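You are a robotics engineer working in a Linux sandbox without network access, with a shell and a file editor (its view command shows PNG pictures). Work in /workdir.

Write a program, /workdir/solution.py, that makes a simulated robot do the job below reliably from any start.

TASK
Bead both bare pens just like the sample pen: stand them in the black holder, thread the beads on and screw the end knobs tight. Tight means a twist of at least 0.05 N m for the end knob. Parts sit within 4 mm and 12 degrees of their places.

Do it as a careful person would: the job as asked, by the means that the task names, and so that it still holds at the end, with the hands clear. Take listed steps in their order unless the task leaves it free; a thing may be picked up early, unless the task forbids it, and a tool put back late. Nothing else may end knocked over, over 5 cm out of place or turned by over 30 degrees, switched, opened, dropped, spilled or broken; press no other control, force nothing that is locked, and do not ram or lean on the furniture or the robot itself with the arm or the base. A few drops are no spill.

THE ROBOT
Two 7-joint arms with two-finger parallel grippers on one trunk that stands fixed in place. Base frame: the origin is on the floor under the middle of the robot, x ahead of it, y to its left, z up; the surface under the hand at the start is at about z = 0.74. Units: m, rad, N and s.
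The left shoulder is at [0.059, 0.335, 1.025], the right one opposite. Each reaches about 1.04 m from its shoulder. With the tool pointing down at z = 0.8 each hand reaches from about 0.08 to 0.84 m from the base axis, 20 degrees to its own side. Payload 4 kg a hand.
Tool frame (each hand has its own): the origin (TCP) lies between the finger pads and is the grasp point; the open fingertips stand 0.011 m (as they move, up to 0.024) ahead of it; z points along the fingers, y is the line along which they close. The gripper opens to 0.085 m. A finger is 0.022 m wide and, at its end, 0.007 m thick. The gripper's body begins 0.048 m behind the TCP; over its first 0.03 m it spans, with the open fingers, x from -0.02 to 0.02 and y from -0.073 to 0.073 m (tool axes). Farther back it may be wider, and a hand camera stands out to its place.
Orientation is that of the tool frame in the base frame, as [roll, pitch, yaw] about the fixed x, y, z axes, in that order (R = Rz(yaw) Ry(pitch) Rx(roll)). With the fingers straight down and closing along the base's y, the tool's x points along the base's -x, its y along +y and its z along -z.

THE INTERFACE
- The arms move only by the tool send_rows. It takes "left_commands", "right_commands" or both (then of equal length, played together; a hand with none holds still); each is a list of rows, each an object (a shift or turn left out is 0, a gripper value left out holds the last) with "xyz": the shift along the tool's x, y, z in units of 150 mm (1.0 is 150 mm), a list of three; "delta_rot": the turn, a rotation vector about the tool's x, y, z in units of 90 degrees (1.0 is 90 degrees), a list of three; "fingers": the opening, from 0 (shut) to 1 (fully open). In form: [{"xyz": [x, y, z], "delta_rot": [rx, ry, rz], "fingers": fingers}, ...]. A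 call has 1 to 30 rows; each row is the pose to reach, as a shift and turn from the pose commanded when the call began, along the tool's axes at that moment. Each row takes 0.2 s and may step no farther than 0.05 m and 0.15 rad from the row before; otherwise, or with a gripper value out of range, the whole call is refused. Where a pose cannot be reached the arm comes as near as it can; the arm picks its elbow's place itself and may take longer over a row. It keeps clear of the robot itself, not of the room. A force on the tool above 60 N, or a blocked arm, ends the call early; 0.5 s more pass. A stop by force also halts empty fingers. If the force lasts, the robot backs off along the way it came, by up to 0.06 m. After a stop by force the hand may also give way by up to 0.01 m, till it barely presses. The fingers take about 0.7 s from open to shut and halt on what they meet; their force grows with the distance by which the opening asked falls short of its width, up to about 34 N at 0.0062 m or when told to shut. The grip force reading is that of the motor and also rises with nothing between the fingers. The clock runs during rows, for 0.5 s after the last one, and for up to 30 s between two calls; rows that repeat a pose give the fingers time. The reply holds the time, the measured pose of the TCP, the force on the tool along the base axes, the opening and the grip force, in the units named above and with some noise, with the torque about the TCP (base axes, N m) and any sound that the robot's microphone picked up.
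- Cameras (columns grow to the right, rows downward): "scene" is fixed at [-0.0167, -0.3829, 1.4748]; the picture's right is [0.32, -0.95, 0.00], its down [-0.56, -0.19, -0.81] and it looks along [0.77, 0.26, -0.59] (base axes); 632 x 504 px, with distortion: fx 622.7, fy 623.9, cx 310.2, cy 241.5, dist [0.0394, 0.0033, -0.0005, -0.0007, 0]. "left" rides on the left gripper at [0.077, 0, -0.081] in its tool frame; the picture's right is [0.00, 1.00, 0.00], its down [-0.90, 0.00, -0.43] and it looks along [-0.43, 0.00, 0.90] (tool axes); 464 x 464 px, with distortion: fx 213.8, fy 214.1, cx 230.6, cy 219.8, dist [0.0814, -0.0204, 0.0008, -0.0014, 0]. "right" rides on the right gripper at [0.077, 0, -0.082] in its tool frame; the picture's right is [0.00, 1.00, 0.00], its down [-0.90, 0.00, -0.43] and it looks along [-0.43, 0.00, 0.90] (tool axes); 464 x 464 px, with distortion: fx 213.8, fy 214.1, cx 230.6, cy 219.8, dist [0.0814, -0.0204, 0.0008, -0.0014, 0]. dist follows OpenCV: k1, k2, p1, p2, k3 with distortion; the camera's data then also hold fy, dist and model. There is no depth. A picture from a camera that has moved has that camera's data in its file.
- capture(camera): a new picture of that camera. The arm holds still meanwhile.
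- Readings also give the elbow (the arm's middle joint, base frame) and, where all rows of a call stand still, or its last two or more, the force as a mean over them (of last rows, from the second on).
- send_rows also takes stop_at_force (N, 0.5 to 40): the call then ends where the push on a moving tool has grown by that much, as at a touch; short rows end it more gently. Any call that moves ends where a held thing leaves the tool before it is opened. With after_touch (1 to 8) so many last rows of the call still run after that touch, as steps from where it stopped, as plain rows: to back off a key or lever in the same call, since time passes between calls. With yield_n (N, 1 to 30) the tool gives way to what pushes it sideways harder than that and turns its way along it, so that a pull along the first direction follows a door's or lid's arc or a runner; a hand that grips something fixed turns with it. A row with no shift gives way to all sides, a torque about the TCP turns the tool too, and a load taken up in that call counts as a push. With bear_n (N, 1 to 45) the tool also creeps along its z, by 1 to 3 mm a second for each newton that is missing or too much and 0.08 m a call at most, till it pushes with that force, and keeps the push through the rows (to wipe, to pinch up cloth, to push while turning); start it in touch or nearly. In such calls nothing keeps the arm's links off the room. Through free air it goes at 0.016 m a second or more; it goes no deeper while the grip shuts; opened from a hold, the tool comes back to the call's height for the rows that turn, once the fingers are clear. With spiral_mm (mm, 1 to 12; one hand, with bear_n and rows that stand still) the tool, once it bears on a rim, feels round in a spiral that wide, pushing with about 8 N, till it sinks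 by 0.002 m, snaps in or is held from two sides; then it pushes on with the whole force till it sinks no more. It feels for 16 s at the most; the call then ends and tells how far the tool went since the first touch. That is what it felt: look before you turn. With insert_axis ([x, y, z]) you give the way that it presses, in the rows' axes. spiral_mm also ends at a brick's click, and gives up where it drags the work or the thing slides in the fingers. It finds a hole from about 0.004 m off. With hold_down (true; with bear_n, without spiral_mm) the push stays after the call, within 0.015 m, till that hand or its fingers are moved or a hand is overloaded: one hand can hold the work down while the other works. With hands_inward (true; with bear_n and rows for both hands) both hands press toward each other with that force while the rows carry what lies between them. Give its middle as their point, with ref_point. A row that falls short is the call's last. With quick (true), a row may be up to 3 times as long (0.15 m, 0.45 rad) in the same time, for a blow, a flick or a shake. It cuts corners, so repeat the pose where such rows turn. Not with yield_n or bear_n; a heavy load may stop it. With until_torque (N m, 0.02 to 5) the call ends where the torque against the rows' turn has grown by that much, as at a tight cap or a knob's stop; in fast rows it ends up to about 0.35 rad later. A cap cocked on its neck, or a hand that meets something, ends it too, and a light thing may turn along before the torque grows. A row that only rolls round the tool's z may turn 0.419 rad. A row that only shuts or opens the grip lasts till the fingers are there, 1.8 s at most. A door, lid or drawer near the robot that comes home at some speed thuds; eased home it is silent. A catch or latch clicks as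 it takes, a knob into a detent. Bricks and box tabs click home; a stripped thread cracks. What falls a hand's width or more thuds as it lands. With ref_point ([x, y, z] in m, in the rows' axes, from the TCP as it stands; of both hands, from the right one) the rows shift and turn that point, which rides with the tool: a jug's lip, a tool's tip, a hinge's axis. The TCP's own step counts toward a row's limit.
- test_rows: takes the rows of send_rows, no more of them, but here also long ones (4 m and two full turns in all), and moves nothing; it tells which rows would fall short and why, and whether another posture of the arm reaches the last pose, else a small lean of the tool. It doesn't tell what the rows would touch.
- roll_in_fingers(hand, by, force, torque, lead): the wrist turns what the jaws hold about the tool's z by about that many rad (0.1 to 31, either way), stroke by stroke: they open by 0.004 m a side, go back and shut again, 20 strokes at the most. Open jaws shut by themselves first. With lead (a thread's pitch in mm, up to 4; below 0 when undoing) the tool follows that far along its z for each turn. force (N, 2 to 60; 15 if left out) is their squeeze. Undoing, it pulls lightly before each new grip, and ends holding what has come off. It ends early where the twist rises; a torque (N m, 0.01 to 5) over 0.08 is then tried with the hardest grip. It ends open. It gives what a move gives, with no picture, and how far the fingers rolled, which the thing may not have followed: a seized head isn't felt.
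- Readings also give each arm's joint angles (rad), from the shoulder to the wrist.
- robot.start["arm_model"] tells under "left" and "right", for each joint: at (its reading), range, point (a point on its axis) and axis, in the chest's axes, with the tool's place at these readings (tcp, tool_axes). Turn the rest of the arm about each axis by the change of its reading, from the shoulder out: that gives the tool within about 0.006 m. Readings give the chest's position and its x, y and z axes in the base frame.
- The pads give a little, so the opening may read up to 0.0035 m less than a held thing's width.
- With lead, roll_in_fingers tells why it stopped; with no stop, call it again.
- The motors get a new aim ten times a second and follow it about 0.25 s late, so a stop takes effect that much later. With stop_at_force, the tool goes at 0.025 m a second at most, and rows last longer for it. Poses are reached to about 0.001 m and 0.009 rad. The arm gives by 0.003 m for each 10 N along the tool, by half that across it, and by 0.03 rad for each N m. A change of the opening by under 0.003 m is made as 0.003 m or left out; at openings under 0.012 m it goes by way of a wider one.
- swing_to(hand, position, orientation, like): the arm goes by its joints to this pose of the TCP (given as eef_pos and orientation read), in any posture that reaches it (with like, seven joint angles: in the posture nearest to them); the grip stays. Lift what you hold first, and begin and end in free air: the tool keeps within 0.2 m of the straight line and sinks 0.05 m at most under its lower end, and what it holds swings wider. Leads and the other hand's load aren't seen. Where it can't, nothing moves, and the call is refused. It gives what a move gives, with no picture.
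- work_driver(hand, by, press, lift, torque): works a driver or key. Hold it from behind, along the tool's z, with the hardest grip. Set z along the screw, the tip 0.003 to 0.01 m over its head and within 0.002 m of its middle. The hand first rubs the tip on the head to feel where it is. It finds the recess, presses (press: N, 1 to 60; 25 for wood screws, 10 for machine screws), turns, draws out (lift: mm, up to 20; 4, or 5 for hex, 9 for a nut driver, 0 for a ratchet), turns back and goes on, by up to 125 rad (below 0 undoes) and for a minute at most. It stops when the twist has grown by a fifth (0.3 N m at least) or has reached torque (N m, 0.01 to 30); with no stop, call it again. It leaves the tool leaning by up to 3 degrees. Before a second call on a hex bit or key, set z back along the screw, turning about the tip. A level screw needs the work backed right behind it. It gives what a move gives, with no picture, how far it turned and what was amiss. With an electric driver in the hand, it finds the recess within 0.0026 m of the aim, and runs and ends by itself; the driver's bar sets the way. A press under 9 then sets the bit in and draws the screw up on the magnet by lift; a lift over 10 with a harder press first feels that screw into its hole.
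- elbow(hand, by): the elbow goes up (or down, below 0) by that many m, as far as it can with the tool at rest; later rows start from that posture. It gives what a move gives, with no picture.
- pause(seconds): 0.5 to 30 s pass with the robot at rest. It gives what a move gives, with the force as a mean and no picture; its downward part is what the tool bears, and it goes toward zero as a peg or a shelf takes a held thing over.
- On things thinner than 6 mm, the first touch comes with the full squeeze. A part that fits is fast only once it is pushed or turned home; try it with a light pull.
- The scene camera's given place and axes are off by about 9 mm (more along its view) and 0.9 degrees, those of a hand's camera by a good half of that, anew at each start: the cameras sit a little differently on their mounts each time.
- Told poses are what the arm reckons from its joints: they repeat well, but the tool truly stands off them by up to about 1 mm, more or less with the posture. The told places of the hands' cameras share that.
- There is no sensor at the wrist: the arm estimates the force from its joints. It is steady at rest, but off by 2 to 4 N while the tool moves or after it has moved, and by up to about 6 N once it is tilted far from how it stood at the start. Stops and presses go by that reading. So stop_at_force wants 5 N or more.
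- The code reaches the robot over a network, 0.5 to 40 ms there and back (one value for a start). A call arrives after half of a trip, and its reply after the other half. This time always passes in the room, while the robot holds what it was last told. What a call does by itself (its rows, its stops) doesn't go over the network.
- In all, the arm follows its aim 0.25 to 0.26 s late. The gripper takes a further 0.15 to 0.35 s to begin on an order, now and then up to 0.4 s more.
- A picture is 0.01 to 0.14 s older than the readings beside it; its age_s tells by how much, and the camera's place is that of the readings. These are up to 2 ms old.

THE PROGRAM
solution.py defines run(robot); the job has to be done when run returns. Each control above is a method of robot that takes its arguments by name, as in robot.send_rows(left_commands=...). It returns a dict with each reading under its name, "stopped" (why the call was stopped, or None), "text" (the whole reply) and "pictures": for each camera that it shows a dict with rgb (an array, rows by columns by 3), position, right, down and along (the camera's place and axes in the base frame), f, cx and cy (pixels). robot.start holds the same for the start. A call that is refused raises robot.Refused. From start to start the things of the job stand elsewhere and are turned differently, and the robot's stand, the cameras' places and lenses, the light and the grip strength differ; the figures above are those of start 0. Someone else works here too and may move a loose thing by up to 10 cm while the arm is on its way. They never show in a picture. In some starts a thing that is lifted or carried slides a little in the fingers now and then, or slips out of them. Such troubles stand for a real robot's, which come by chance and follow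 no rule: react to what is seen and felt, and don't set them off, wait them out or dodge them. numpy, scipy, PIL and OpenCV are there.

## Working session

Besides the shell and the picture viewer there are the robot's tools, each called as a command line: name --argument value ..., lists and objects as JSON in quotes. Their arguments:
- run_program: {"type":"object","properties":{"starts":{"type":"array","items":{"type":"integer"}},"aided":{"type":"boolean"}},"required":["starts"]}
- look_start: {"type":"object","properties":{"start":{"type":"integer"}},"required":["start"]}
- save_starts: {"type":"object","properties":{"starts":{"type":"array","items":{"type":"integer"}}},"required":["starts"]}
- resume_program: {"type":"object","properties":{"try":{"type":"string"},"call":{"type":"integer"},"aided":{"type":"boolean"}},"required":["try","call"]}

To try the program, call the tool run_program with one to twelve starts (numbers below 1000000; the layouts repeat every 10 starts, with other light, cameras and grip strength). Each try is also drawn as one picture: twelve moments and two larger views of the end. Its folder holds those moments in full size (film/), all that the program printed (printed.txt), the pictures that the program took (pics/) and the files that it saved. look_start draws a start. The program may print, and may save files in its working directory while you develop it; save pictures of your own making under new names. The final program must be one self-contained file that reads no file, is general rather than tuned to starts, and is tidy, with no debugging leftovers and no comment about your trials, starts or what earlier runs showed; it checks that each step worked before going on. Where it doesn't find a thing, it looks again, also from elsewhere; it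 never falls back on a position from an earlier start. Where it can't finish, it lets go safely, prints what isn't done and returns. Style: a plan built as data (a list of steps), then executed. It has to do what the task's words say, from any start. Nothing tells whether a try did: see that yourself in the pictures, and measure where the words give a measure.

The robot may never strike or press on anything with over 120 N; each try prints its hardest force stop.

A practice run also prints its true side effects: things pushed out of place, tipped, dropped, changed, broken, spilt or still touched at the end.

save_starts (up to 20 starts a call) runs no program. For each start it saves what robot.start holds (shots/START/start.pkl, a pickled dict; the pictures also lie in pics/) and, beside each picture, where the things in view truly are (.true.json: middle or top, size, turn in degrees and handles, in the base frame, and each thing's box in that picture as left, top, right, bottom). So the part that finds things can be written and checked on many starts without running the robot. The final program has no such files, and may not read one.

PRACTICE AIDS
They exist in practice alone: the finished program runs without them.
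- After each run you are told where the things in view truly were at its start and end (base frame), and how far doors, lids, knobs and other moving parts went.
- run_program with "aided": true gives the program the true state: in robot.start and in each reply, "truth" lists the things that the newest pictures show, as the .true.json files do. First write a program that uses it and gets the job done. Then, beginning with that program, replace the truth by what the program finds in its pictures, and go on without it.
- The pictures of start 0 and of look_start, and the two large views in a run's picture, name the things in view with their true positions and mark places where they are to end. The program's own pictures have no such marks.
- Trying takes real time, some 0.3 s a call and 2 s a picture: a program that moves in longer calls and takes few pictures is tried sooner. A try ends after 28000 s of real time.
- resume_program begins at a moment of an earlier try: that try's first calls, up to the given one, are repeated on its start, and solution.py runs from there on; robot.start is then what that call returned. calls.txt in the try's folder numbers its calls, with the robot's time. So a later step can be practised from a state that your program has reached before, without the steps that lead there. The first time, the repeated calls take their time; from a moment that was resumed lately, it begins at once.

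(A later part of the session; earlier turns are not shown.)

```bash
cd /workdir; sed -n 1,430p src/e_job.py
```

```text
# ---------------------------------------------------------------- the job

WORK_TILT = 39  # At this tilt a hand's camera stands straight over what the fingertips hold.
HOVER = 0.035
BARREL_HOLD, BARREL_APPROACH, HANDS_APART, MOST_TURNS = 0.059, 0.04, 45, 11
PARKED = (0.50, 0.40, 1.01)
# Camera places for the left hand (x, y, height over the board, azimuth, tilt); the right mirrors them.
CALIBRATION = [(-0.07, 0.17, 0.29, -130, 0), (-0.06, 0.22, 0.24, -70, 15)]
SURVEY = [(-0.12, 0.33, 0.20, 0, 5), (-0.12, 0.19, 0.20, 0, 5), (-0.12, 0.05, 0.20, 0, 5), (-0.11, 0.14, 0.21, 0, 35),
          (-0.01, 0.04, 0.21, -15, 30), (-0.03, 0.15, 0.23, 25, 15), (0.0, 0.32, 0.20, 0, 25)]
WIDER_SURVEY = [(0.10, 0.06, 0.25, -15, 40), (0.10, 0.22, 0.25, 0, 40), (0.09, 0.38, 0.21, 0, 35),
                (-0.02, 0.44, 0.20, 0, 20), (-0.13, 0.44, 0.20, 0, 5)]
SPARE_PLACES = [(x, s * y) for s in (1, -1) for x in (-0.0665, -0.0095) for y in (0.1545, 0.2035)] + [(-0.0665, -0.025)]


@dataclass
class Pen:
    """A pen that is to stand in one socket of the holder, and what it carries."""
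    standing: bool = False
    tight: bool = False
    stack: list = field(default_factory=list)
    lean: np.ndarray = field(default_factory=lambda: np.zeros(3))


@dataclass(eq=False)
class Grasp:
    arm: Arm
    axes: np.ndarray
    point: np.ndarray
    opening: float

    def at(self, place, axes=None):
        return pose_with(self.point, place, self.axes if axes is None else axes)


def grip_point(tilt, depth):
    """The point between the pads that lies this far over their lowest corner."""
    s, c = np.sin(np.radians(tilt)), np.cos(np.radians(tilt))
    x = -np.clip(tilt / 20, -1, 1) * max(PAD_HALF - depth / (abs(s) + c), 0)
    return np.array([x, 0, fingertip(0.02) - (depth - PAD_HALF * abs(s) - x * s) / c])


def cheapest(options, further_cost):
    """Of (cost, option) pairs, the one whose cost is least once the further cost is added."""
    best = (np.inf, None)
    for cost, option in sorted(options, key=lambda pair: pair[0]):
        if cost >= best[0]:
            break
        best = min(best, (cost + further_cost(option), option), key=lambda pair: pair[0])
    return best


def degrees_between(a, b):
    return float(np.degrees(np.arccos(np.clip(np.dot(unit(a), unit(b)), -1, 1))))


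def azimuth_of(axes):
    return bearing(axes[:, 1]) + 90


class Job:
    def __init__(self, robot):
        self.link = Link(robot)
        self.arms = [Arm(self.link, "left", 1), Arm(self.link, "right", -1)]
        self.board = self.sockets = None
        self.order, self.parts, self.lying_pens = [], [], []
        self.pens = [Pen(), Pen()]
        self.false_alarms, self.bad_grasps = [], []
        self.stale = self.holder_drawn = self.holder_lost = False

    # ------------------------------------------------------------ what is known of the room

    def floors(self):
        return ([post((0, 0), 9, TABLE_Z), self.board.prism(BOARD, BOARD_Z)]
                + [self.board.prism(plate, PLATE_Z) for plate in DARK_PLATES])

    def things(self, without=()):
        """Everything that stands on the floors, as upright prisms."""
        board, sample = self.board, self.board.to_base([*SAMPLE, 0])
        prisms = [board.prism(cradle, CRADLE_Z) for cradle in CRADLES] + [board.prism(SIGN, SIGN_Z)]
        prisms += [post(sample, 0.014, SIGN_Z), post(sample, 0.011, SAMPLE_COLLAR_Z + 0.085)]
        for peg in peg_tops(board):
            prisms += [post(peg, PEG_RADIUS, PEG_Z), post(peg, 2 * MM, PIN_Z)]
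        for part in self.parts:
            if not any(part is other for other in without):
                prisms.append(post(part.centre, part.kind.radius, part.centre[2] + part.kind.height / 2))
        for pen in self.lying_pens:
            if not any(pen is other for other in without):
                frame = Frame(pen.tip, bearing(pen.axis))
                prisms += [frame.prism((0, PEN_COLLAR, -PEN_RADIUS, PEN_RADIUS), pen.point(0.045)[2] + PEN_RADIUS),
                           frame.prism((PEN_COLLAR, PEN_LENGTH, -2 * MM, 2 * MM), pen.point(0.115)[2] + 3 * MM)]
        if self.sockets is not None:
            frame = Frame(self.sockets.mean(0), bearing(self.sockets[1] - self.sockets[0]))
            outline = (-HOLDER_HALF[0], HOLDER_HALF[0], -HOLDER_HALF[1], HOLDER_HALF[1])
            prisms.append(frame.prism(outline, self.sockets[:, 2].max() - SOCKET_HEIGHT + HOLDER_PLATE))
            for n, (socket, pen) in enumerate(zip(self.sockets, self.pens)):
                if not any(other == ("socket", n) for other in without if isinstance(other, tuple)):
                    prisms.append(post(socket, SOCKET_RADIUS, socket[2]))
                if pen.standing and not any(pen is other for other in without):
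                    prisms += [post(socket, 0.011, self.stack_top(n)[2] + 4 * MM),
                               post(socket, 0.1 if self.holder_lost else 5 * MM, self.rod_tip(n)[2])]
        return prisms

    def on_pen(self, n, distance):
        """The point of a standing pen's axis at this distance from its writing tip."""
        share = (distance - SOCKET_DEPTH / 2) / (PEN_LENGTH - SOCKET_DEPTH / 2)
        return self.sockets[n] + (distance - SOCKET_DEPTH) * UP + share * self.pens[n].lean

    def rod_tip(self, n):
        return self.on_pen(n, PEN_LENGTH)

    def stack_length(self, n):
        return PEN_COLLAR + sum(kind.height for kind in self.pens[n].stack)

    def stack_top(self, n):
        return self.on_pen(n, self.stack_length(n))

    def crowding(self, pose, width, wanted, without=(), floor=TABLE_Z):
        """A cost that grows as the hand has less room than wanted, and is endless where it would touch."""
        floors = self.floors()
        things = self.things(without) + [prism for prism in floors if prism[-1] > floor + MM]
        pads, body = (placed(cloud, pose) for cloud in hand_points(round(width, 3)))
        room = min(clearance(pads, things), clearance(body, things + floors) - 4 * MM)
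        if min(room, clearance(pads, floors)) < 0.6 * MM:
            return np.inf
        return 3 * max(1 - room / wanted, 0) ** 2

    # ------------------------------------------------------------ getting about and looking

    def other(self, arm):
        return self.arms[arm is self.arms[0]]

    def go(self, arm, pose, width=None, alone=True):
        if alone:
            self.park(self.other(arm))
        arm.travel(pose, self.floors() + self.things(), width)

    def park(self, arm):
        place = np.array(PARKED) * [1, arm.side, 1] + [0, self.board.origin[1], 0]
        if length(arm.pose[0] - place) > 0.02:
            arm.travel((place, attitude(0, 15)), self.floors() + self.things())

    def nearer_arm(self, point):
        return self.arms[int(point[1] < 0)]

    def tour(self, arm, stations):
        views = []
        for x, y, height, azimuth, tilt in stations:
            camera = self.board.to_base([x, y * arm.side, BOARD_Z + height])
            poses = [(abs(lean) / 20 + rise / 0.03, pose_with(CAMERA, camera + rise * UP, attitude(azimuth * arm.side, tilt + lean)))
                     for lean in (0, -5, 5, -10, 10, -20, 20) for rise in (0, 0.03, 0.07, 0.11)]
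            _, pose = cheapest(poses, lambda p: arm.strain(p) + 3 * self.crowding(p, FULL_OPENING, 0.025))
            if pose is not None:
                self.go(arm, pose, FULL_OPENING, alone=False)
                views.append(arm.look())
        self.park(arm)
        return views

    def look_from(self, arm, target, offset):
        """A view of target with the camera at that offset from it, or None where the hand cannot go."""
        options, now = [], arm.pose[1]
        for azimuth, tilt, farther in itertools.product(range(-120, 121, 15), range(-20, 81, 10), (1, 1.25, 1.6)):
            axes = attitude(azimuth, tilt)
            x, y, z = -offset @ axes
            down, aside = np.degrees(np.arctan2([-x, y], [z, np.hypot(x, z)]))
            if -8 < down < 30 and abs(aside) < 28:
                cost = length(rotvec(now.T @ axes)) / 2 + 4 * (farther - 1) + (abs(aside) + abs(down - 20)) / 80
                options.append((cost, pose_with(CAMERA, target + farther * offset, axes)))
        _, pose = cheapest(options, lambda p: arm.strain(p) + 2 * self.crowding(p, FULL_OPENING, 0.015))
        if pose is None:
            return None
        self.go(arm, pose, FULL_OPENING)
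        return arm.look()

    def look_round(self, arm, target, sides, distance):
        """Views of target from several sides, each an (azimuth from the arm's side, elevation)."""
        toward_arm = bearing(SHOULDER * [1, arm.side, 1] - target)
        offsets = [distance * (np.cos(np.radians(e)) * heading(toward_arm + a) + np.sin(np.radians(e)) * UP) for a, e in sides]
        views = [view for view in (self.look_from(arm, target, offset) for offset in offsets) if view is not None]
        if len(views) < min(2, len(sides)):
            raise Trouble("there is no room to look from")
        return views

    def look_past_load(self, arm, view, targets, count, without=()):
        """Slanting views of targets by shifting the hand, without turning it; view shows where the hand hides things."""
        position, axes = view.pose
        options = []
        for azimuth, (out, height) in itertools.product(range(0, 360, 20), ((0.075, 0.085), (0.08, 0.115), (0.09, 0.16))):
            camera = targets[0] + out * heading(azimuth) + height * UP
            pose = pose_with(CAMERA, camera, axes)
            around = np.vstack([view.ring(target, 0.013, UP, 8)[0] for target in targets]) + position - pose[0]
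            sight = np.linspace(camera, targets[-1], 20)[:-4]
            if view.sees(around).all() and clearance(sight, self.things(without)) > 4 * MM:
                load = clearance(placed(arm.load, pose), self.things() + self.floors())
                cost = height / 0.05 + arm.strain(pose) + self.crowding(pose, arm.width, 0.015) + (np.inf if load < 8 * MM else 0)
                options.append((cost, azimuth, pose))

        def spread(chosen):
            normals = heading(np.array([azimuth for _, azimuth, _ in chosen], float))[:, :2]
            least_gap = min(abs(wrapped(a[1] - b[1])) for a, b in itertools.combinations(chosen, 2))
            return sum(cost for cost, _, _ in chosen) + 2 / (np.linalg.eigvalsh(normals.T @ normals)[0] + 0.01) + 30 / (least_gap + 1)

        options = sorted((option for option in options if option[0] < np.inf), key=lambda option: option[0])[:24]
        if len(options) < count:
            raise Trouble("there is no room to look from")
        views = []
        for _, _, pose in sorted(min(itertools.combinations(options, count), key=spread), key=lambda o: (o[1] - azimuth_of(axes) - 180) % 360):
            self.go(arm, pose)
            views.append(arm.look())
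        return views

    # ------------------------------------------------------------ taking stock

    def get_bearings(self):
        """Finds the board, calibrates both cameras on it and takes stock."""
        first = [arm.look() for arm in self.arms]
        self.board, fit = find_board(first)
        for x, y in ((0.55, 0.2), (0.65, 0.25)):
            if fit > 0.45:
                break
            for arm in self.arms:
                arm.travel((np.array([x, y * arm.side, 1.02]), attitude(0, 20)), [post((0, 0), 9, TABLE_Z)], FULL_OPENING)
            first = [arm.look() for arm in self.arms]
            self.board, fit = find_board(first)
        if fit <= 0.45:
            self.board = None
            raise Trouble("the board is not in view")
        for arm in self.arms:
            arm.wall = self.board.origin[1] + WALL_ROOM
        self.park(self.arms[1])
        views = [[view] + self.tour(arm, CALIBRATION + SURVEY) for arm, view in zip(self.arms, first)]
        self.board, mounts = calibrate(views, self.board)
        for arm, mount, group in zip(self.arms, mounts, views):
            arm.mount, arm.white = mount, arm.white + white_balance(group, self.board)
            for view in group:
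                view.white = arm.white
        self.take_stock(views[0][1:] + views[1][1:])

    def survey(self, wider=False):
        for arm in self.arms:
            self.park(arm)
        self.take_stock([view for arm in self.arms for view in self.tour(arm, SURVEY + WIDER_SURVEY * wider)])

    def take_stock(self, views):
        self.note_sockets(find_sockets(views, self.board))
        self.lying_pens = find_lying_pens(views, self.board)
        used = [kind for pen in self.pens for kind in pen.stack]
        wanted = {kind: len(self.pens) - used.count(kind) for kind in (PURPLE, TEAL, GOLD, SILVER, PEARL, KNOB)}
        self.parts = sort_parts(views, self.board, wanted, self.false_alarms, self.sockets, self.lying_pens)
        self.stale = False

    def note_sockets(self, sockets):
        """Takes over newly measured sockets, keeping which is which."""
        if sockets is None:
            return
        if self.sockets is not None and length(sockets - self.sockets).sum() > length(sockets[::-1] - self.sockets).sum():
            sockets = sockets[::-1].copy()
        overhang = self.board.to_local(sockets.mean(0))
        if inside(overhang, BOARD) or not inside(overhang, BOARD, 0.075):
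            sockets[:, 2] = (BOARD_Z if inside(overhang, BOARD) else TABLE_Z) + SOCKET_HEIGHT
        self.sockets, self.holder_lost = sockets, False

    def read_sample(self):
        collar = self.board.to_base([*SAMPLE, SAMPLE_COLLAR_Z])
        self.order = read_order(self.look_round(self.arms[1], collar + 0.032 * UP, [(-20, 35), (15, 35)], 0.16), collar)
        print("The sample reads, from the collar up:", ", ".join(kind.name for kind in self.order))

    def examine_holder(self):
        if self.sockets is None:
            self.survey(wider=True)
        if self.sockets is None:
            raise Trouble("the holder is not in view")
        middle = self.sockets.mean(0)
        views = self.look_round(self.nearer_arm(middle), middle, [(-60, 60), (0, 65), (60, 60)], 0.19)
        sockets = find_sockets(views, self.board)
        if sockets is None:
            self.sockets = None
            raise Trouble("the holder is no longer where it was")
        self.note_sockets(sockets)

    # ------------------------------------------------------------ the holder and the pens

    def overhang(self):
        """How the holder should shift so that neither socket stands beyond the board's edge."""
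        local = self.board.to_local(self.sockets)
        if not inside(local.mean(0), BOARD, 0.03):
            return np.zeros(3)
        low, high = np.array(BOARD[0::2]) + 8 * MM, np.array(BOARD[1::2]) - 8 * MM
        shift = np.maximum(low - local[:, :2].min(0), 0) + np.minimum(high - local[:, :2].max(0), 0)
        return turn("z", self.board.yaw) @ np.r_[shift, 0]

    def steady_holder(self):
        """A holder that hangs over the board's edge would rock: it is drawn a little way onto the board."""
        self.examine_holder()
        shift = self.overhang()
        if length(shift) < 6 * MM or self.holder_drawn:
            return
        shift *= min(1, 0.038 / length(shift))
        n = int(np.argmax(self.sockets @ shift))
        along = unit(self.sockets[1 - n] - self.sockets[n])
        levelling = rotation(np.cross(along, unit(along * [1, 1, 0])))
        place = self.sockets[n] - 0.012 * UP
        goal = at_height(place + shift, BOARD_Z + SOCKET_HEIGHT - 0.012)
        options = [(abs(wrapped(azimuth - bearing(along))) / 60, Grasp(arm, attitude(azimuth, 45), np.array([0, 0, 0.012]), 0.04))
                   for arm in self.arms for azimuth in range(-90, 91, 10)]
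        _, grasp = cheapest(options, lambda g: sum(
            g.arm.strain(g.at(p)) + self.crowding(g.at(p), g.opening, 8 * MM, [("socket", n)]) for p in (place, goal)))
        if grasp is None:
            raise Trouble("the holder cannot be grasped")
        arm = grasp.arm
        self.go(arm, raised(grasp.at(place), HOVER), grasp.opening)
        self.close_in(grasp, place, 2 * SOCKET_RADIUS)
        self.holder_drawn = True
        high = max(place[2], goal[2]) + 2 * MM
        axes = levelling @ grasp.axes
        arm.move(grasp.at(at_height(place, high), axes), 3 * MM, grasp.point)
        arm.feel(grasp.at(at_height(goal, high), axes), force=15)
        arm.feel(grasp.at(at_height(placed(grasp.point, arm.pose), goal[2]), axes), 2 * MM)
        self.let_go(arm, grasp.opening)
        self.sockets = self.sockets + shift
        self.examine_holder()

    def close_in(self, grasp, place, size):
        """Sinks from the hover onto a thing of this size and shuts the fingers on it."""
        arm, pose = grasp.arm, grasp.at(place)
        self.bad_grasps.append((place, grasp))
        arm.move(raised(pose, 0.02))
        arm.settle(raised(pose, 0.02), grasp.point, 0.5 * MM)
        if arm.feel(pose) and arm.pose[0][2] > pose[0][2] + 1.5 * MM:
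            self.stale = True
            raise Trouble("a finger met something on its way down")
        arm.settle(pose, grasp.point, 0.7 * MM)
        if not size - 3.5 * MM < arm.grip(0) < size + 1.5 * MM:
            self.stale = True
            width = arm.width
            arm.grip(grasp.opening)
            raise Trouble(f"the fingers shut to {width / MM:.1f} mm on what should be {size / MM:.1f} mm")
        self.bad_grasps.pop()

    def let_go(self, arm, opening, rise=HOVER):
        arm.release(opening)
        arm.move(raised(arm.pose, rise), 0.015)

    def check_hold(self, arm, size):
        if arm.width < size - 3.5 * MM:
            self.stale, arm.put_back = True, None
            raise Trouble("the thing has slipped out of the fingers")

    def wariness(self, place, grasp):
        """A cost for a grasp that is like one that has failed there."""
        return sum(2 * (other.arm is grasp.arm) * np.exp(-(length(rotvec(other.axes.T @ grasp.axes)) / 0.4) ** 2)
                   for spot, other in self.bad_grasps if length(spot - place) < 0.01)

    def level_pen(self, pen):
        """A measured pen that lies on its cradles or flat on a floor gets the exact height of those."""
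        middle = pen.point(0.045)
        for z in (CRADLE_Z - 2 * MM, ground(self.board, middle) + PEN_RADIUS):
            if abs(middle[2] - z) < 4.5 * MM and abs(pen.axis[2]) < 0.07:
                axis = unit(pen.axis * [1, 1, 0])
                return LyingPen(at_height(middle, z) - 0.045 * axis, axis)
        return pen

    def plan_pen(self, pen, n):
        """A grasp for a lying pen, how far from its tip, and the tool's axes that stand it in socket n."""
        upright = lru_cache(None)(lambda arm, tilt, distance, point: cheapest(
            [(arm.strain(pose_with(point, self.sockets[n] + distance * UP, axes)), axes)
             for axes in (attitude(azimuth, tilt) for azimuth in range(-180, 180, 15))],
            lambda axes: self.crowding(pose_with(point, self.sockets[n] + (distance - 0.034) * UP, axes), 0.028, 0.012, [("socket", n), pen])))
        pitch = np.degrees(np.arcsin(pen.axis[2]))
        options = []
        for arm, way, tilt, distance in itertools.product(self.arms, (1, -1), range(-40, 61, 10), (0.053, 0.06, 0.068)):
            standing = tilt + way * (90 - pitch)
            place = pen.point(distance)
            depth = min(0.014, place[2] - ground(self.board, place) - 1.5 * MM)
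            grasp = Grasp(arm, attitude(bearing(way * pen.axis), tilt), grip_point(tilt, depth), 0.026)
            if -50 <= standing <= 95:
                cost = abs(tilt + 30) / 60 + (distance - 0.053) / 0.02 + arm.strain(grasp.at(place), raised(grasp.at(place), 0.05))
                options.append((cost + self.wariness(place, grasp), (grasp, distance, standing)))

        def further_cost(option):
            grasp, distance, standing = option
            place = pen.point(distance)
            cost = self.crowding(grasp.at(place), grasp.opening, 4 * MM, [pen], ground(self.board, place))
            return cost if cost == np.inf else cost + upright(grasp.arm, standing, distance, tuple(grasp.point))[0]

        _, option = cheapest(options, further_cost)
        if option is None:
            raise Trouble("the pen cannot be grasped where it lies")
        grasp, distance, standing = option
        return grasp, distance, upright(grasp.arm, standing, distance, tuple(grasp.point))[1]

    def pick_pen(self, n):
        """Takes a lying pen; gives its grasp, how it lies in the tool's axes, and the axes that stand it up."""
        if not self.lying_pens:
            self.survey(wider=True)
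        if not self.lying_pens or self.sockets is None:
            raise Trouble("no bare pen is in view" if self.sockets is not None else "the holder is not in view")
        pen = self.lying_pens[0] = self.level_pen(self.lying_pens[0])
        grasp, distance, axes = self.plan_pen(pen, n)
        arm = grasp.arm
        self.go(arm, raised(grasp.at(pen.point(distance)), 0.045), grasp.opening)
        seen, fit = refit_pen([arm.look()], pen, in_height=False)
        aside = (seen.point(distance) - pen.point(distance)) @ grasp.axes[:, 1]
        note("pen hover", arm.name, fit, (seen.point(distance) - pen.point(distance)) / MM, degrees_between(seen.axis, pen.axis))
        if fit < 0.6 or degrees_between(seen.axis, pen.axis) > 5 or length(seen.tip - pen.tip) > 8 * MM:
            self.stale = True
            raise Trouble("the pen is no longer where it was")
        pen.tip = pen.tip + aside * grasp.axes[:, 1]
        self.close_in(grasp, pen.point(distance), 2 * PEN_RADIUS)
        self.lying_pens.pop(0)
        self.stale, picked = True, arm.pose
        held = LyingPen((pen.tip - picked[0]) @ picked[1], pen.axis @ picked[1])
        arm.load = held.point(np.linspace(0, PEN_LENGTH, 16))
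        arm.put_back = lambda: self.set_down(arm, picked, 2 * PEN_RADIUS)
        arm.move(raised(picked, 0.03), 0.01)
        return grasp, held, axes

    def sight_socket(self, arm, n):
        """Sees the empty socket n past the held pen and corrects the holder's place."""
        views = self.look_past_load(arm, arm.look(), [self.sockets[n]], 2, [("socket", n)])
        mouth, fit = climb(lambda c: socket_fit(views, c), self.sockets[n], 6 * MM, MM)
        note("socket", fit, (mouth - self.sockets[n]) / MM)
        if fit < 0.1:
            self.holder_lost = True
            raise Trouble("the holder is no longer where it was")
        self.sockets[n] = mouth

    def stand_pen(self, n):
        grasp, held, axes = self.pick_pen(n)
```

```bash
cd /workdir; sed -n 431,829p src/e_job.py
```

```text
        arm = grasp.arm
        self.go(arm, pose_with(held.tip, self.sockets[n] + 0.025 * UP, axes))
        self.check_hold(arm, 2 * PEN_RADIUS)
        self.sight_socket(arm, n)
        for aside in [np.zeros(3)] + [4 * MM * heading(azimuth_of(axes) + a) for a in (0.0, 180.0, 90.0, 270.0)]:
            over = pose_with(held.tip, self.sockets[n] + aside + 0.012 * UP, axes)
            self.go(arm, over)
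            arm.look()
            self.check_hold(arm, 2 * PEN_RADIUS)
            self.pens[n].standing = True
            touched = arm.feel(raised(over, -0.012 - 0.034), force=8)
            depth = self.sockets[n][2] - placed(held.tip, arm.pose)[2]
            note("pen in", touched, depth, arm.reading("ft_force"))
            if depth > 0.018:
                self.let_go(arm, grasp.opening, 0.12)
                self.stale = False
                return
            arm.move(over, 0.01)
            self.pens[n].standing = False
        raise Trouble("the pen does not go into its socket")

    def look_at_pen(self, n, point, count):
        """Slanting views of a point on pen n, by the hand that is nearest to it."""
        arm = min(self.arms, key=lambda arm: length(arm.pose[0] - point) + self.plan_threading(arm, n, KNOB)[0] / 50)
        axes = arm.pose[1]
        if abs(degrees_between(axes[:, 2], -UP) - WORK_TILT) > 2:
            axes = self.plan_threading(arm, n, KNOB)[1]
        if axes is None:
            raise Trouble("the holder is out of reach")
        self.go(arm, pose_with(grip_point(WORK_TILT, 7 * MM), self.rod_tip(n) + 0.04 * UP, axes))
        return self.look_past_load(arm, arm.look(), [point], count, [self.pens[n]])

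    def pen_stands(self, n):
        pen = self.pens[n]
        if pen.standing:
            pen.standing = self.measure_rod(n, self.look_at_pen(n, self.on_pen(n, 0.135), 2)) > 0.2
            self.stale |= not pen.standing
        return pen.standing

    # ------------------------------------------------------------ loose parts

    def find(self, kind):
        for wider in (None, False, True):
            if wider is not None:
                self.survey(wider)
            found = [part for part in self.parts if part.kind is kind]
            if found:
                return max(found, key=lambda part: part.score)
        raise Trouble(f"no {kind.name} is in view")

    def grasps(self, part, attitudes):
        """(cost, grasp) for a part, for both arms and these (azimuth, tilt) pairs; crowding is not counted."""
        room_below = part.centre[2] - part.floor - 1.2 * MM
        for arm, (azimuth, tilt) in itertools.product(self.arms, attitudes):
            axes, depth = attitude(azimuth, tilt), min(7 * MM, room_below)
            pose = pose_with(grip_point(tilt, depth), part.centre, axes)
            strain = arm.strain(pose, raised(pose, HOVER)) + max(-arm.side * part.centre[1] - 0.1, 0) / 0.05
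            for (less, slack, cost) in ((0, 8, 0), (0, 5, 0.5), (2, 8, 1.0), (2, 5, 1.5)) if strain < np.inf else ():
                grasp = Grasp(arm, axes, grip_point(tilt, depth - less * MM), 2 * part.kind.radius + slack * MM)
                yield strain + cost + self.wariness(part.centre, grasp), grasp

    def grasp_crowding(self, part, grasp):
        return self.crowding(grasp.at(part.centre), grasp.opening, 4 * MM, [part], part.floor)

    def plan_threading(self, arm, n, kind):
        """The cost and the tool's axes for bringing a part down pen n."""
        point, seat = grip_point(WORK_TILT, 7 * MM), self.stack_top(n) + kind.height / 2 * UP
        options = [(arm.strain(pose_with(point, seat, axes), pose_with(point, self.rod_tip(n) + 0.03 * UP, axes)), axes)
                   for axes in (attitude(azimuth, WORK_TILT) for azimuth in range(-120, 121, 10))]
        return cheapest(options, lambda axes: self.crowding(pose_with(point, seat, axes), 0.026, 0.02, [self.pens[n]]))

    def lift(self, part, grasp):
        self.close_in(grasp, part.centre, 2 * part.kind.radius)
        self.parts = [other for other in self.parts if other is not part]
        self.stale = True
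        arm = grasp.arm
        arm.load = (part.centre - arm.pose[0]) @ arm.pose[1] + part.kind.radius * directions(45)
        arm.put_back = lambda: self.set_aside(part, grasp, np.degrees(np.arcsin(grasp.axes[2, 0])), 2 * MM, UP @ grasp.axes)
        arm.move(raised(arm.pose, 0.03), 0.015)
        self.check_hold(arm, 2 * part.kind.radius)

    def hover_over(self, part, grasp):
        """Brings the open fingers over a part and sees it from there."""
        self.go(grasp.arm, raised(grasp.at(part.centre), HOVER), grasp.opening)
        view = grasp.arm.look()
        centre, fit = middle_of([view], part.kind, part.centre, 4.5 * MM)
        note("hover", part.kind.name, fit, (centre - part.centre) / MM)
        if not is_kind([view], part.kind, centre, fit):
            self.stale = True
            raise Trouble(f"the {part.kind.name} is no longer where it was")
        part.centre = centre
        return view

    def examine(self, part):
        """Looks at a part from above and all round to see which way its hole runs."""
        sides = [(0, 88), (0, 48), (90, 48), (180, 55), (-90, 48)]
        views = self.look_round(self.nearer_arm(part.centre), part.centre, sides, 0.125)
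        part.axis = part_axis(views, part)
        note("examined", part.kind.name, part.axis)

    def rehandle(self, part):
        """Sets a part down on a spare place, upright or as near to that as one move allows."""
        axis = part.axis
        lying = abs(axis[2]) < 0.9
        azimuths = [bearing(axis) + a + b for a in (0, 180) for b in (0, -12, 12)] if lying else range(0, 360, 15)
        options = []
        for cost, grasp in self.grasps(part, itertools.product(azimuths, range(-45, 66, 10))):
            held = axis @ grasp.axes
            for tilt in range(-45, 66, 5):
                upright = (attitude(0, tilt) @ held)[2]
                off = np.degrees(np.arccos(np.clip(upright if part.kind is KNOB else abs(upright), -1, 1)))
                drop = max(-np.min((hand_points(0.018)[0] - grasp.point) @ attitude(0, tilt)[2]) - part.kind.height / 2 + MM, 0)
                options.append((cost + min(off / 5, 6 + off / 15) + drop / 0.005, (grasp, tilt, drop, held)))
        crowding = lru_cache(None)(lambda grasp: self.grasp_crowding(part, grasp))

        def further_cost(option):
            cost = crowding(option[0])
            return cost if cost == np.inf else cost + self.spare_place(part, *option)[0]

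        _, option = cheapest(options, further_cost)
        if option is None:
            raise Trouble(f"the {part.kind.name} cannot be grasped where it lies")
        grasp = option[0]
        note("rehandle", grasp.arm.name, azimuth_of(grasp.axes), np.degrees(np.arcsin(grasp.axes[2, 0])), option[1:])
        self.go(grasp.arm, raised(grasp.at(part.centre), HOVER), grasp.opening)
        grasp.arm.look()
        self.lift(part, grasp)
        self.set_aside(part, *option)

    def spare_place(self, part, grasp, tilt, drop, held):
        options, things = [], self.things([part])
        for spot in SPARE_PLACES:
            place = self.board.to_base([*spot, PLATE_Z + part.kind.height / 2])
            if clearance(at_height(place, PLATE_Z)[None], things) < 0.022 or grasp.arm.side * place[1] < -0.12:
                continue
            toward_arm = bearing(SHOULDER * [1, grasp.arm.side, 1] - place)
            for azimuth in range(-180, 180, 30):
                axes = attitude(azimuth, tilt)
                top = axes @ held
                facing = length(top[:2]) * abs(wrapped(bearing(top) - toward_arm)) / 60
                options.append((facing + abs(wrapped(azimuth - toward_arm - 180)) / 200, (place, grasp.at(place + drop * UP, axes))))
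        return cheapest(options, lambda o: grasp.arm.strain(o[1], raised(o[1], HOVER))
                        + self.crowding(o[1], grasp.opening, 8 * MM, [part], PLATE_Z))

    def set_down(self, arm, pose, size):
        self.go(arm, raised(pose, 0.022))
        self.check_hold(arm, size)
        arm.feel(pose, 4 * MM)
        arm.release(size + 4 * MM)
        self.let_go(arm, size + 8 * MM)

    def set_aside(self, part, grasp, tilt, drop, held):
        _, option = self.spare_place(part, grasp, tilt, drop, held)
        if option is None:
            raise Trouble(f"there is no free place for the {part.kind.name}")
        self.set_down(grasp.arm, option[1], 2 * part.kind.radius)
        self.parts.append(Part(part.kind, option[0], part.score + 1))
        self.stale = False

    def fetch(self, kind, n):
        """Takes an upright part of this kind into a hand; gives its grasp and the axes for threading it."""
        for _ in range(6):
            part = self.find(kind)
            if kind is KNOB and part.axis is None:
                self.examine(part)
            if part.axis is not None and part.axis[2] < 0.97:
                self.rehandle(part)
                continue
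            threading = {arm: self.plan_threading(arm, n, kind) for arm in self.arms}
            options = [(cost + threading[grasp.arm][0], grasp)
                       for cost, grasp in self.grasps(part, [(azimuth, WORK_TILT) for azimuth in range(-180, 180, 8)])]
            cost, grasp = cheapest(options, lambda g: self.grasp_crowding(part, g))
            if grasp is None:
                self.examine(part)
                self.rehandle(part)
                continue
            note("grasp", kind.name, grasp.arm.name, round(azimuth_of(grasp.axes)), round(cost, 2), grasp.opening)
            view = self.hover_over(part, grasp)
            if kind is not KNOB and part.axis is None:
                axis, fit = hole_axis([view], kind, [part.centre], lowest=40)
                note("hole", axis, fit)
                if fit < 0.2 or axis[2] < 0.97:
                    self.examine(part)
                    continue
            self.lift(part, grasp)
            return grasp, threading[grasp.arm][1]
        raise Trouble(f"the {kind.name} does not stay upright")

    # ------------------------------------------------------------ threading

    def measure_rod(self, n, views):
        free = PEN_LENGTH - self.stack_length(n)
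        upright = self.sockets[n] + (PEN_LENGTH - SOCKET_DEPTH) * UP
        tip, fit = climb(lambda tips: rod_fit(views, tips, self.sockets[n], free), upright, 7 * MM, 0.5 * MM)
        note("rod", n, free, round(fit, 2), (tip - upright) / MM)
        self.pens[n].lean = tip - upright
        return fit

    def line_up(self, n, kind, grasp, axes):
        """Measures the held part and the rod with one camera; gives the part's middle in tool axes."""
        arm = grasp.arm
        self.go(arm, grasp.at(self.rod_tip(n) + 0.035 * UP, axes))
        self.check_hold(arm, 2 * kind.radius)
        first = arm.look()
        views = self.look_past_load(arm, first, [self.rod_tip(n), self.rod_tip(n) - 0.02 * UP], 3, [self.pens[n]])
        self.check_hold(arm, 2 * kind.radius)
        if self.measure_rod(n, views) < 0.15:
            self.holder_lost = True
            raise Trouble("the pen is no longer where it was")
        return self.held_middle(kind, grasp, views[-1])

    def held_middle(self, kind, grasp, view):
        centre, fit = middle_of([view], kind, placed(grasp.point, view.pose), 4.5 * MM)
        held = (centre - view.pose[0]) @ view.pose[1]
        note("held", round(fit, 2), (held - grasp.point) / MM, *(hole_axis([view], kind, [centre], 40, 2) if kind is not KNOB else ()))
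        return held

    def bring_over_rod(self, n, kind, grasp, axes):
        """Brings a held part to just over the rod's tip; gives its middle in tool axes and the pose where they meet."""
        arm = grasp.arm
        held = self.line_up(n, kind, grasp, axes)
        mouth = self.rod_tip(n) + kind.height / 2 * UP
        self.go(arm, pose_with(held, mouth + 0.022 * UP, axes))
        self.check_hold(arm, 2 * kind.radius)
        held = self.held_middle(kind, grasp, arm.look())
        entry = pose_with(held, mouth, axes)
        arm.move(raised(entry, 5 * MM), 0.01)
        arm.settle(raised(entry, 5 * MM), held)
        return held, entry

    def thread(self, n, place):
        kind, pen = self.order[place], self.pens[n]
        grasp, axes = self.fetch(kind, n)
        arm = grasp.arm
        for _ in range(4):
            held, entry = self.bring_over_rod(n, kind, grasp, axes)
            seat = pose_with(held, self.stack_top(n) + (kind.height / 2 + 4 * MM) * UP, axes)
            pen.stack.append(kind)
            touched = arm.feel(raised(entry, -8 * MM), 2.5 * MM, 6)
            note("entry", touched, (placed(held, arm.pose) - self.rod_tip(n)) / MM, arm.reading("ft_force"))
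            if not touched:
                touched = arm.feel(seat)
                note("seat", touched, (placed(held, arm.pose) - self.stack_top(n)) / MM, arm.reading("ft_force"))
                self.let_go(arm, 2 * kind.radius + 8 * MM, entry[0][2] + 0.03 - arm.pose[0][2])
                self.stale = False
                return
            arm.move(raised(entry, 0.02), 0.01)
            pen.stack.pop()
        raise Trouble(f"the {kind.name} does not go onto the rod")

    def carries(self, n, count):
        """Whether pen n is seen to carry this many parts."""
        stack = self.pens[n].stack
        if len(stack) == count:
            kind = stack[-1]
            centre = self.stack_top(n) - kind.height / 2 * UP
            views = self.look_at_pen(n, centre, 2)
            if not sits_on_pen(views, kind, centre):
                stack.pop()
                self.stale = True
        return len(stack) >= count

    # ------------------------------------------------------------ the end knobs

    def put_on_knob(self, n):
        grasp, axes = self.fetch(KNOB, n)
        arm = grasp.arm
        held, entry = self.bring_over_rod(n, KNOB, grasp, axes)
        for aside in (4.2, 0):
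            start = (entry[0] + aside * MM * axes[:, 1] + 4 * MM * UP, axes)
            arm.move(start, 0.01)
            arm.settle(start, held)
            touched = arm.feel(raised(start, -0.011), MM, 6)
            note("knob", aside, touched, (placed(held, arm.pose) - self.rod_tip(n)) / MM, arm.reading("ft_force"))
            if aside:
                arm.move(start, 0.01)
                held, entry = self.bring_over_rod(n, KNOB, grasp, axes)
        self.pens[n].stack.append(KNOB)
        self.let_go(arm, 2 * KNOB.radius + 8 * MM)
        self.stale = False

    def plan_screwing(self, n):
        """A grasp that holds pen n by its barrel, and the azimuths between which the other hand turns its knob."""
        barrel, knob, pen = self.on_pen(n, BARREL_HOLD), self.rod_tip(n) + 3 * MM * UP, self.pens[n]
        azimuths, options = np.arange(-120, 121, 5), []
        for holder in self.arms:
            turner = self.other(holder)
            poses = [pose_with(grip_point(WORK_TILT, 6.5 * MM), knob, attitude(azimuth, WORK_TILT)) for azimuth in azimuths]
            costs = np.array([turner.strain(pose, raised(pose, HOVER)) for pose in poses])
            costs += [cost if cost == np.inf else self.crowding(pose, 0.026, 0.015, [pen]) for cost, pose in zip(costs, poses)]
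            for azimuth in azimuths[::2]:
                grasp = Grasp(holder, attitude(azimuth, 72), np.array([0, 0, 0.014]), 0.032)
                apart = np.where(holder.side * (azimuths - azimuth) >= HANDS_APART, costs, np.inf)
                cost, stroke = min((apart[i:i + steps + 1].max() + 36 / steps, (azimuths[i + steps], azimuths[i]))
                                   for steps in range(6, 19) for i in range(len(azimuths) - steps))
                options.append((cost + holder.strain(grasp.at(barrel)), (grasp, stroke)))

        def further_cost(option):
            grasp = option[0]
            back = barrel - BARREL_APPROACH * heading(azimuth_of(grasp.axes))
            return grasp.arm.strain(grasp.at(back)) / 4 + max(self.crowding(grasp.at(p), grasp.opening, 8 * MM, [pen, ("socket", n)]) for p in (barrel, back))

        _, option = cheapest(options, further_cost)
        if option is None:
            raise Trouble("there is no room for both hands at the pen")
        return option

    def screw_tight(self, n):
        """One hand holds the barrel while the other turns the knob, till the whole pen is forced round."""
        hold, stroke = self.plan_screwing(n)
        holder, turner = hold.arm, self.other(hold.arm)
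        note("screw", holder.name, azimuth_of(hold.axes), stroke)
        barrel, ahead = self.on_pen(n, BARREL_HOLD), heading(azimuth_of(hold.axes))
        back = hold.at(barrel - BARREL_APPROACH * ahead)
        self.park(holder)
        self.go(holder, back, hold.opening)
        view, points = holder.look(), np.linspace(-0.015, 0.012, 10)[:, None] * UP
        shifts = np.arange(-6, 6.1, 0.25)[:, None] * MM * hold.axes[:, 1]
        fits = shaft_edges(view, barrel + shifts[:, None] + points, UP, PEN_RADIUS).mean(1)
        note("barrel", fits.max(), shifts[np.argmax(fits)] / MM)
        if fits.max() < 0.15:
            self.stale = self.holder_lost = True
            raise Trouble("the pen is no longer where it was")
        try:
            if holder.feel(hold.at(barrel + shifts[np.argmax(fits)])):
                raise Trouble("a finger met something on its way to the barrel")
            holder.grip(0)
            self.check_hold(holder, 2 * PEN_RADIUS)
            self.turn_knob(n, turner, stroke)
        finally:
            if length(turner.pose[0] - self.rod_tip(n)) < 0.05:
                self.let_go(turner, 0.026, 0.06)
            self.park(turner)
            holder.release(hold.opening)
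            holder.move(back, 0.015)
            self.park(holder)

    def turn_knob(self, n, arm, stroke):
        point, knob = grip_point(WORK_TILT, 6.5 * MM), self.rod_tip(n) + 3 * MM * UP
        holder, (first, last) = self.other(arm), stroke
        hand = [post(p, 0.01, p[2] + 0.01) for p in placed(hand_points(0.012)[1][::5], holder.pose)]
        middle = attitude((first + last) / 2, WORK_TILT)
        arm.travel(pose_with(point, knob + 0.025 * UP, middle), self.floors() + self.things() + hand, 0.025)
        centre, fit = middle_of([arm.look()], KNOB, knob + 2 * MM * UP, 4.5 * MM)
        note("knob on pen", fit, (centre - knob) / MM)
        knob = at_height(centre, knob[2])
        arm.feel(pose_with(point, knob, middle))

        def arc(start, end, step):
            return [pose_with(point, knob, attitude(a, WORK_TILT)) for a in np.linspace(start, end, int(abs(end - start) / step) + 2)[1:]]

        rhinestones = [self.on_pen(n, PEN_COLLAR + sum(k.height for k in self.order[:i]) + kind.height / 2)
                       for i, kind in enumerate(self.order) if kind in (PURPLE, TEAL)]
        before, at, turned, forced = None, (first + last) / 2, 0, 0
        while forced < 2:
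            if turned > MOST_TURNS * 360:
                raise Trouble("the knob does not tighten")
            start = first - 7 * (turned // (first - last) % 2)
            way_back = arc(at, start, 7)
            arm.send([arm.pose] + way_back + way_back[-1:] * 2, [0.025] * (len(way_back) + 2) + [0.0])
            if arm.width < 2 * KNOB.radius - 3.5 * MM:
                raise Trouble("the knob is not between the fingers")
            arm.send(arc(start, last, 7))
            at, turned, view = last, turned + start - last, holder.look()
            note("stroke", turned, arm.width, arm.reading("ft_force"), holder.reading("ft_force"))
            if before is not None:
                has_turned(before, view, rhinestones[1])
            forced = forced + 1 if before is not None and has_turned(before, view, rhinestones[0]) else 0
            before = view
        self.pens[n].tight = True

    def is_tight(self, n):
        return self.pens[n].tight

    def inspect(self):
        """A last look at both pens, after which the hands go clear."""
        for n in range(len(self.pens)):
            if read_order(self.look_at_pen(n, self.on_pen(n, 0.115), 2), self.on_pen(n, PEN_COLLAR)) != self.order:
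                raise Trouble(f"pen {n + 1} does not look like the sample")
        for arm in self.arms:
            self.park(arm)

    # ------------------------------------------------------------ after a trouble

    def clear_hands(self):
        """Puts down whatever is held and takes both hands away."""
        for arm in self.arms:
            if arm.pose[0][2] < 0.95:
                arm.move(raised(arm.pose, 0.03), 0.01)
            if arm.put_back is not None and arm.width > 5 * MM:
                arm.put_back()
            arm.release(max(arm.width, 0.03))
        for arm in self.arms if self.board is not None else ():
            self.park(arm)

    def recover(self):
        self.clear_hands()
        if self.stale:
            self.survey()
```

```bash
cd /workdir; cat src/f_plan.py src/z_dev.py; cat dev/off.py dev/sheet.py; cat build.sh
```

```text
# ---------------------------------------------------------------- the plan

TRIES = 5


@dataclass(frozen=True)
class Step:
    """An action of the job, and a check that it has worked; an action without one checks itself."""
    title: str
    action: tuple
    check: tuple = None


def make_plan():
    pens, places = range(2), range(len(BEADS + SPACERS))
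    return ([Step("find the board and the parts", (Job.get_bearings,)),
             Step("read the sample pen", (Job.read_sample,)),
             Step("see that the holder stands firm", (Job.steady_holder,))]
            + [Step(f"stand pen {n + 1} in the holder", (Job.stand_pen, n), (Job.pen_stands, n)) for n in pens]
            + [Step(f"thread part {place + 1} onto pen {n + 1}", (Job.thread, n, place), (Job.carries, n, place + 1))
               for n in pens for place in places]
            + [step for n in pens for step in (
                Step(f"put the end knob on pen {n + 1}", (Job.put_on_knob, n), (Job.carries, n, len(places) + 1)),
                Step(f"screw the end knob of pen {n + 1} tight", (Job.screw_tight, n), (Job.is_tight, n)))]
            + [Step("look both pens over", (Job.inspect,))])


def carry_out(job, step):
    """Does a step, and again after a trouble; tells whether it is done."""
    def call(method, *arguments):
        return method(job, *arguments)

    for attempt in range(TRIES):
        try:
            if attempt:
                job.recover()
                if step.check and call(*step.check):
                    return True
            call(*step.action)
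            if step.check is None or call(*step.check):
                return True
            print(f"{step.title}: the check shows that it has not worked")
        except Trouble as trouble:
            print(f"{step.title}: {trouble}")
            note("TROUBLE", trouble, traceback.format_exc())
    return False


def run(robot):
    job, plan = Job(robot), make_plan()
    for index, step in enumerate(plan):
        note("STEP", step.title)
        if not carry_out(job, step):
            try:
                job.clear_hands()
            except Trouble as trouble:
                print(f"The hands could not be cleared: {trouble}")
            print("Not done:", "; ".join(rest.title for rest in plan[index:]))
            return
    print("Both pens stand in the holder, beaded like the sample, with their end knobs tight.")

# ================= development only =================
import pickle, sys, time, traceback
np.set_printoptions(precision=2, suppress=True, linewidth=200)
_N, _L, _J, _C = [], [], [], []
def note(*a):
    t = _J[0].link.readings["clock"] if _J else 0
    if a[0] == "TROUBLE": a = a[:2] + ("/".join(l.split(" in ")[-1] for l in a[2].split("\n") if l.startswith("  File")),)
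    _N.append(f"{t:6.1f} #{len(_L)} " + " ".join(f"{x:.3g}" if isinstance(x, float) else str(x) for x in a))
_init, _look = Job.__init__, Arm.look
def _init2(self, robot):
    _init(self, robot); _J.append(self)
Job.__init__ = _init2
def _look2(self):
    v = _look(self); j = _J[0]; f = sys._getframe(1); names = []
    while f and f.f_code.co_name != "carry_out":
        if not f.f_code.co_name.startswith("<"): names.append(f.f_code.co_name)
        f = f.f_back
    r = self.link.readings; pic = {k: x for k, x in r["pictures"][self.name].items() if k != "rgb"}
    _L.append(dict(pic, cam=self.name, tag="/".join(names[::-1]), png=cv2.imencode(".png", r["pictures"][self.name]["rgb"])[1],
                   state={k: x for k, x in r.items() if k not in ("pictures", "text", "arm_model")}, mount=self.mount, white=self.white,
                   board=None if j.board is None else (j.board.origin, j.board.yaw), sockets=None if j.sockets is None else j.sockets.copy(),
                   stacks=[[k.name for k in p.stack] for p in j.pens], leans=[p.lean for p in j.pens],
                   parts=[(p.kind.name, p.centre) for p in j.parts]))
    v.index = len(_L) - 1
    if self.put_back is not None and r.get("truth"):
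        p, ax = self.pose; t = min(r["truth"], key=lambda t: length(np.array(t["centre"]) - p))
        _L[-1]["held"] = (t["name"], (np.array(t["centre"]) - p) @ ax / MM, t["tilt"])
    return v
Arm.look = _look2
_stock = Job.take_stock
def _stock2(self, views):
    _stock(self, views)
    note("stock", [(p.kind.name[:6], round(float(p.score), 2), *np.round(p.centre, 3).tolist()) for p in self.parts], len(self.lying_pens), None if self.sockets is None else np.round(self.sockets, 3).tolist())
Job.take_stock = _stock2
_call = Link.call
def _call2(self, control, **k):
    r = _call(self, control, **k)
    _C.append((control, k, {a: x for a, x in r.items() if a not in ("pictures", "arm_model", "truth")}))
    if "heard" in r["text"]: note("HEARD", [l for l in r["text"].split("\n") if "heard" in l])
    if r["stopped"] and "as much as was asked" not in r["stopped"]: note("STOPPED", r["stopped"])
    return r
Link.call = _call2
_run = run
def run(robot):
    t0 = time.time()
    try: _run(robot)
    except Exception: note(traceback.format_exc()); print(traceback.format_exc()[-300:])
    open("notes.txt", "w").write("\n".join(_N) + "\n"); pickle.dump(_L, open("log.pkl", "wb")); pickle.dump((_J[0].link.robot.start, _C), open("calls.pkl", "wb"))
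    print("real", round(time.time() - t0))
import sys,pickle,glob,time,json
sys.path.insert(0,'/workdir/dev')
from sheet import sheet
for f in sorted(glob.glob('/workdir/src/[a-y]_*.py')): exec(compile(open(f).read(),f,'exec'))
np.set_printoptions(precision=3,suppress=True,linewidth=170)
def mk(p,mount=np.zeros(6)):
    s=p['state']; h=p['cam']
    v=View(p,(np.array(s[h+'_eef_pos']),Rotation.from_euler('xyz',s[h+'_orientation']).as_matrix()),s[h+'_width'],mount,np.zeros(2)); v.pic=p; return v
LOGS=['/workdir/runs/015_start0/log.pkl']+[f'/workdir/runs/016_start{i}/log.pkl' for i in (1,2,3,4,7,8)]
def load(f,tags=('sv',)):
    C=pickle.load(open('/workdir/dev/cals.pkl','rb')); L=pickle.load(open(f,'rb')); o,yaw,m=C[f]; b=Frame(o,yaw); V=[]
    for k,h in enumerate(('left','right')):
        W=[mk(p,m[k]) for p in L if p['cam']==h and p['tag'].startswith('sv')]; w=white_balance(W,b)
        W=[mk(p,m[k]) for p in L if p['cam']==h and p['tag'].startswith(tags)]
        for v in W: v.white=w
        V+=W
    seen={}
    for p in L:
        for x in p['state'].get('truth',[]): seen[(x['name'],)+tuple(np.round(x['centre'],2))]=x
    return b,V,list(seen.values())
def crop(v,c,half=0.016,n=130):
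    d=unit(c-v.position); u=unit(np.cross(d,[1,0,0.0])); w=np.cross(d,u); t=np.linspace(-half,half,n)
    uv=v.pixel(c+t[None,:,None]*u+t[:,None,None]*w).astype(np.float32)
    return cv2.remap(v.rgb.astype(np.uint8),uv[...,0],uv[...,1],cv2.INTER_CUBIC)
def rd(run):
    L=pickle.load(open(f'/workdir/runs/{run}/log.pkl','rb'))
    for p in L: p['rgb']=cv2.imdecode(p['png'],1)
    return L
def vw(p):
    v=mk(p,p['mount']); v.white=p['white']; return v
def survey_of(run):
    """calibrated survey views, board, truth for a new-format log"""
    L=rd(run); S=[p for p in L if 'get_bearings' in p['tag']]
    V=[[mk(p) for p in S if p['cam']==h] for h in ('left','right')]
    b,fit=find_board([V[0][0],V[1][0]]); b,m=calibrate(V,b)
    for g in V:
        w=white_balance(g,b)
        for v in g: v.white=w
    seen={}
    for p in S:
        for x in p['state'].get('truth',[]): seen[(x['name'],)+tuple(np.round(x['centre'],2))]=x
    return b,V[0][1:]+V[1][1:],list(seen.values())
import sys,pickle,numpy as np,cv2
from PIL import Image
def sheet(ims,out,cols=3,scale=1.0,labels=None):
    ims=[cv2.resize(np.ascontiguousarray(i),None,fx=scale,fy=scale,interpolation=cv2.INTER_CUBIC) for i in ims]
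    h=max(i.shape[0] for i in ims); w=max(i.shape[1] for i in ims)
    rows=(len(ims)+cols-1)//cols
    W=np.zeros((rows*h,cols*w,3),np.uint8)
    for k,i in enumerate(ims):
        if i.ndim==2: i=np.dstack([i]*3)
        i=i.copy()
        if labels: cv2.putText(i,str(labels[k]),(3,12),cv2.FONT_HERSHEY_SIMPLEX,0.42,(255,255,0),1,cv2.LINE_AA)
        W[k//cols*h:k//cols*h+i.shape[0],k%cols*w:k%cols*w+i.shape[1]]=i
    Image.fromarray(W).save(out)
if __name__=='__main__':
    L=pickle.load(open(sys.argv[1],'rb'))
    idx=eval(sys.argv[2]) if len(sys.argv)>2 else range(len(L))
    sc=float(sys.argv[3]) if len(sys.argv)>3 else 1
    cols=int(sys.argv[4]) if len(sys.argv)>4 else 3
    sheet([L[i]['rgb'] for i in idx],'/workdir/v/s.png',cols,sc,[f"{i} {L[i]['tag']}" for i in idx])
#!/bin/sh
# ./build.sh [extra dev files]   |   ./build.sh final
cd /workdir
if [ "$1" = final ]; then cat src/[a-y]_*.py | grep -v '^ *note(' > solution.py; else cat src/[a-z]_*.py "$@" > solution.py; fi
python3 -c "import ast;ast.parse(open('solution.py').read())" && wc -l solution.py
```

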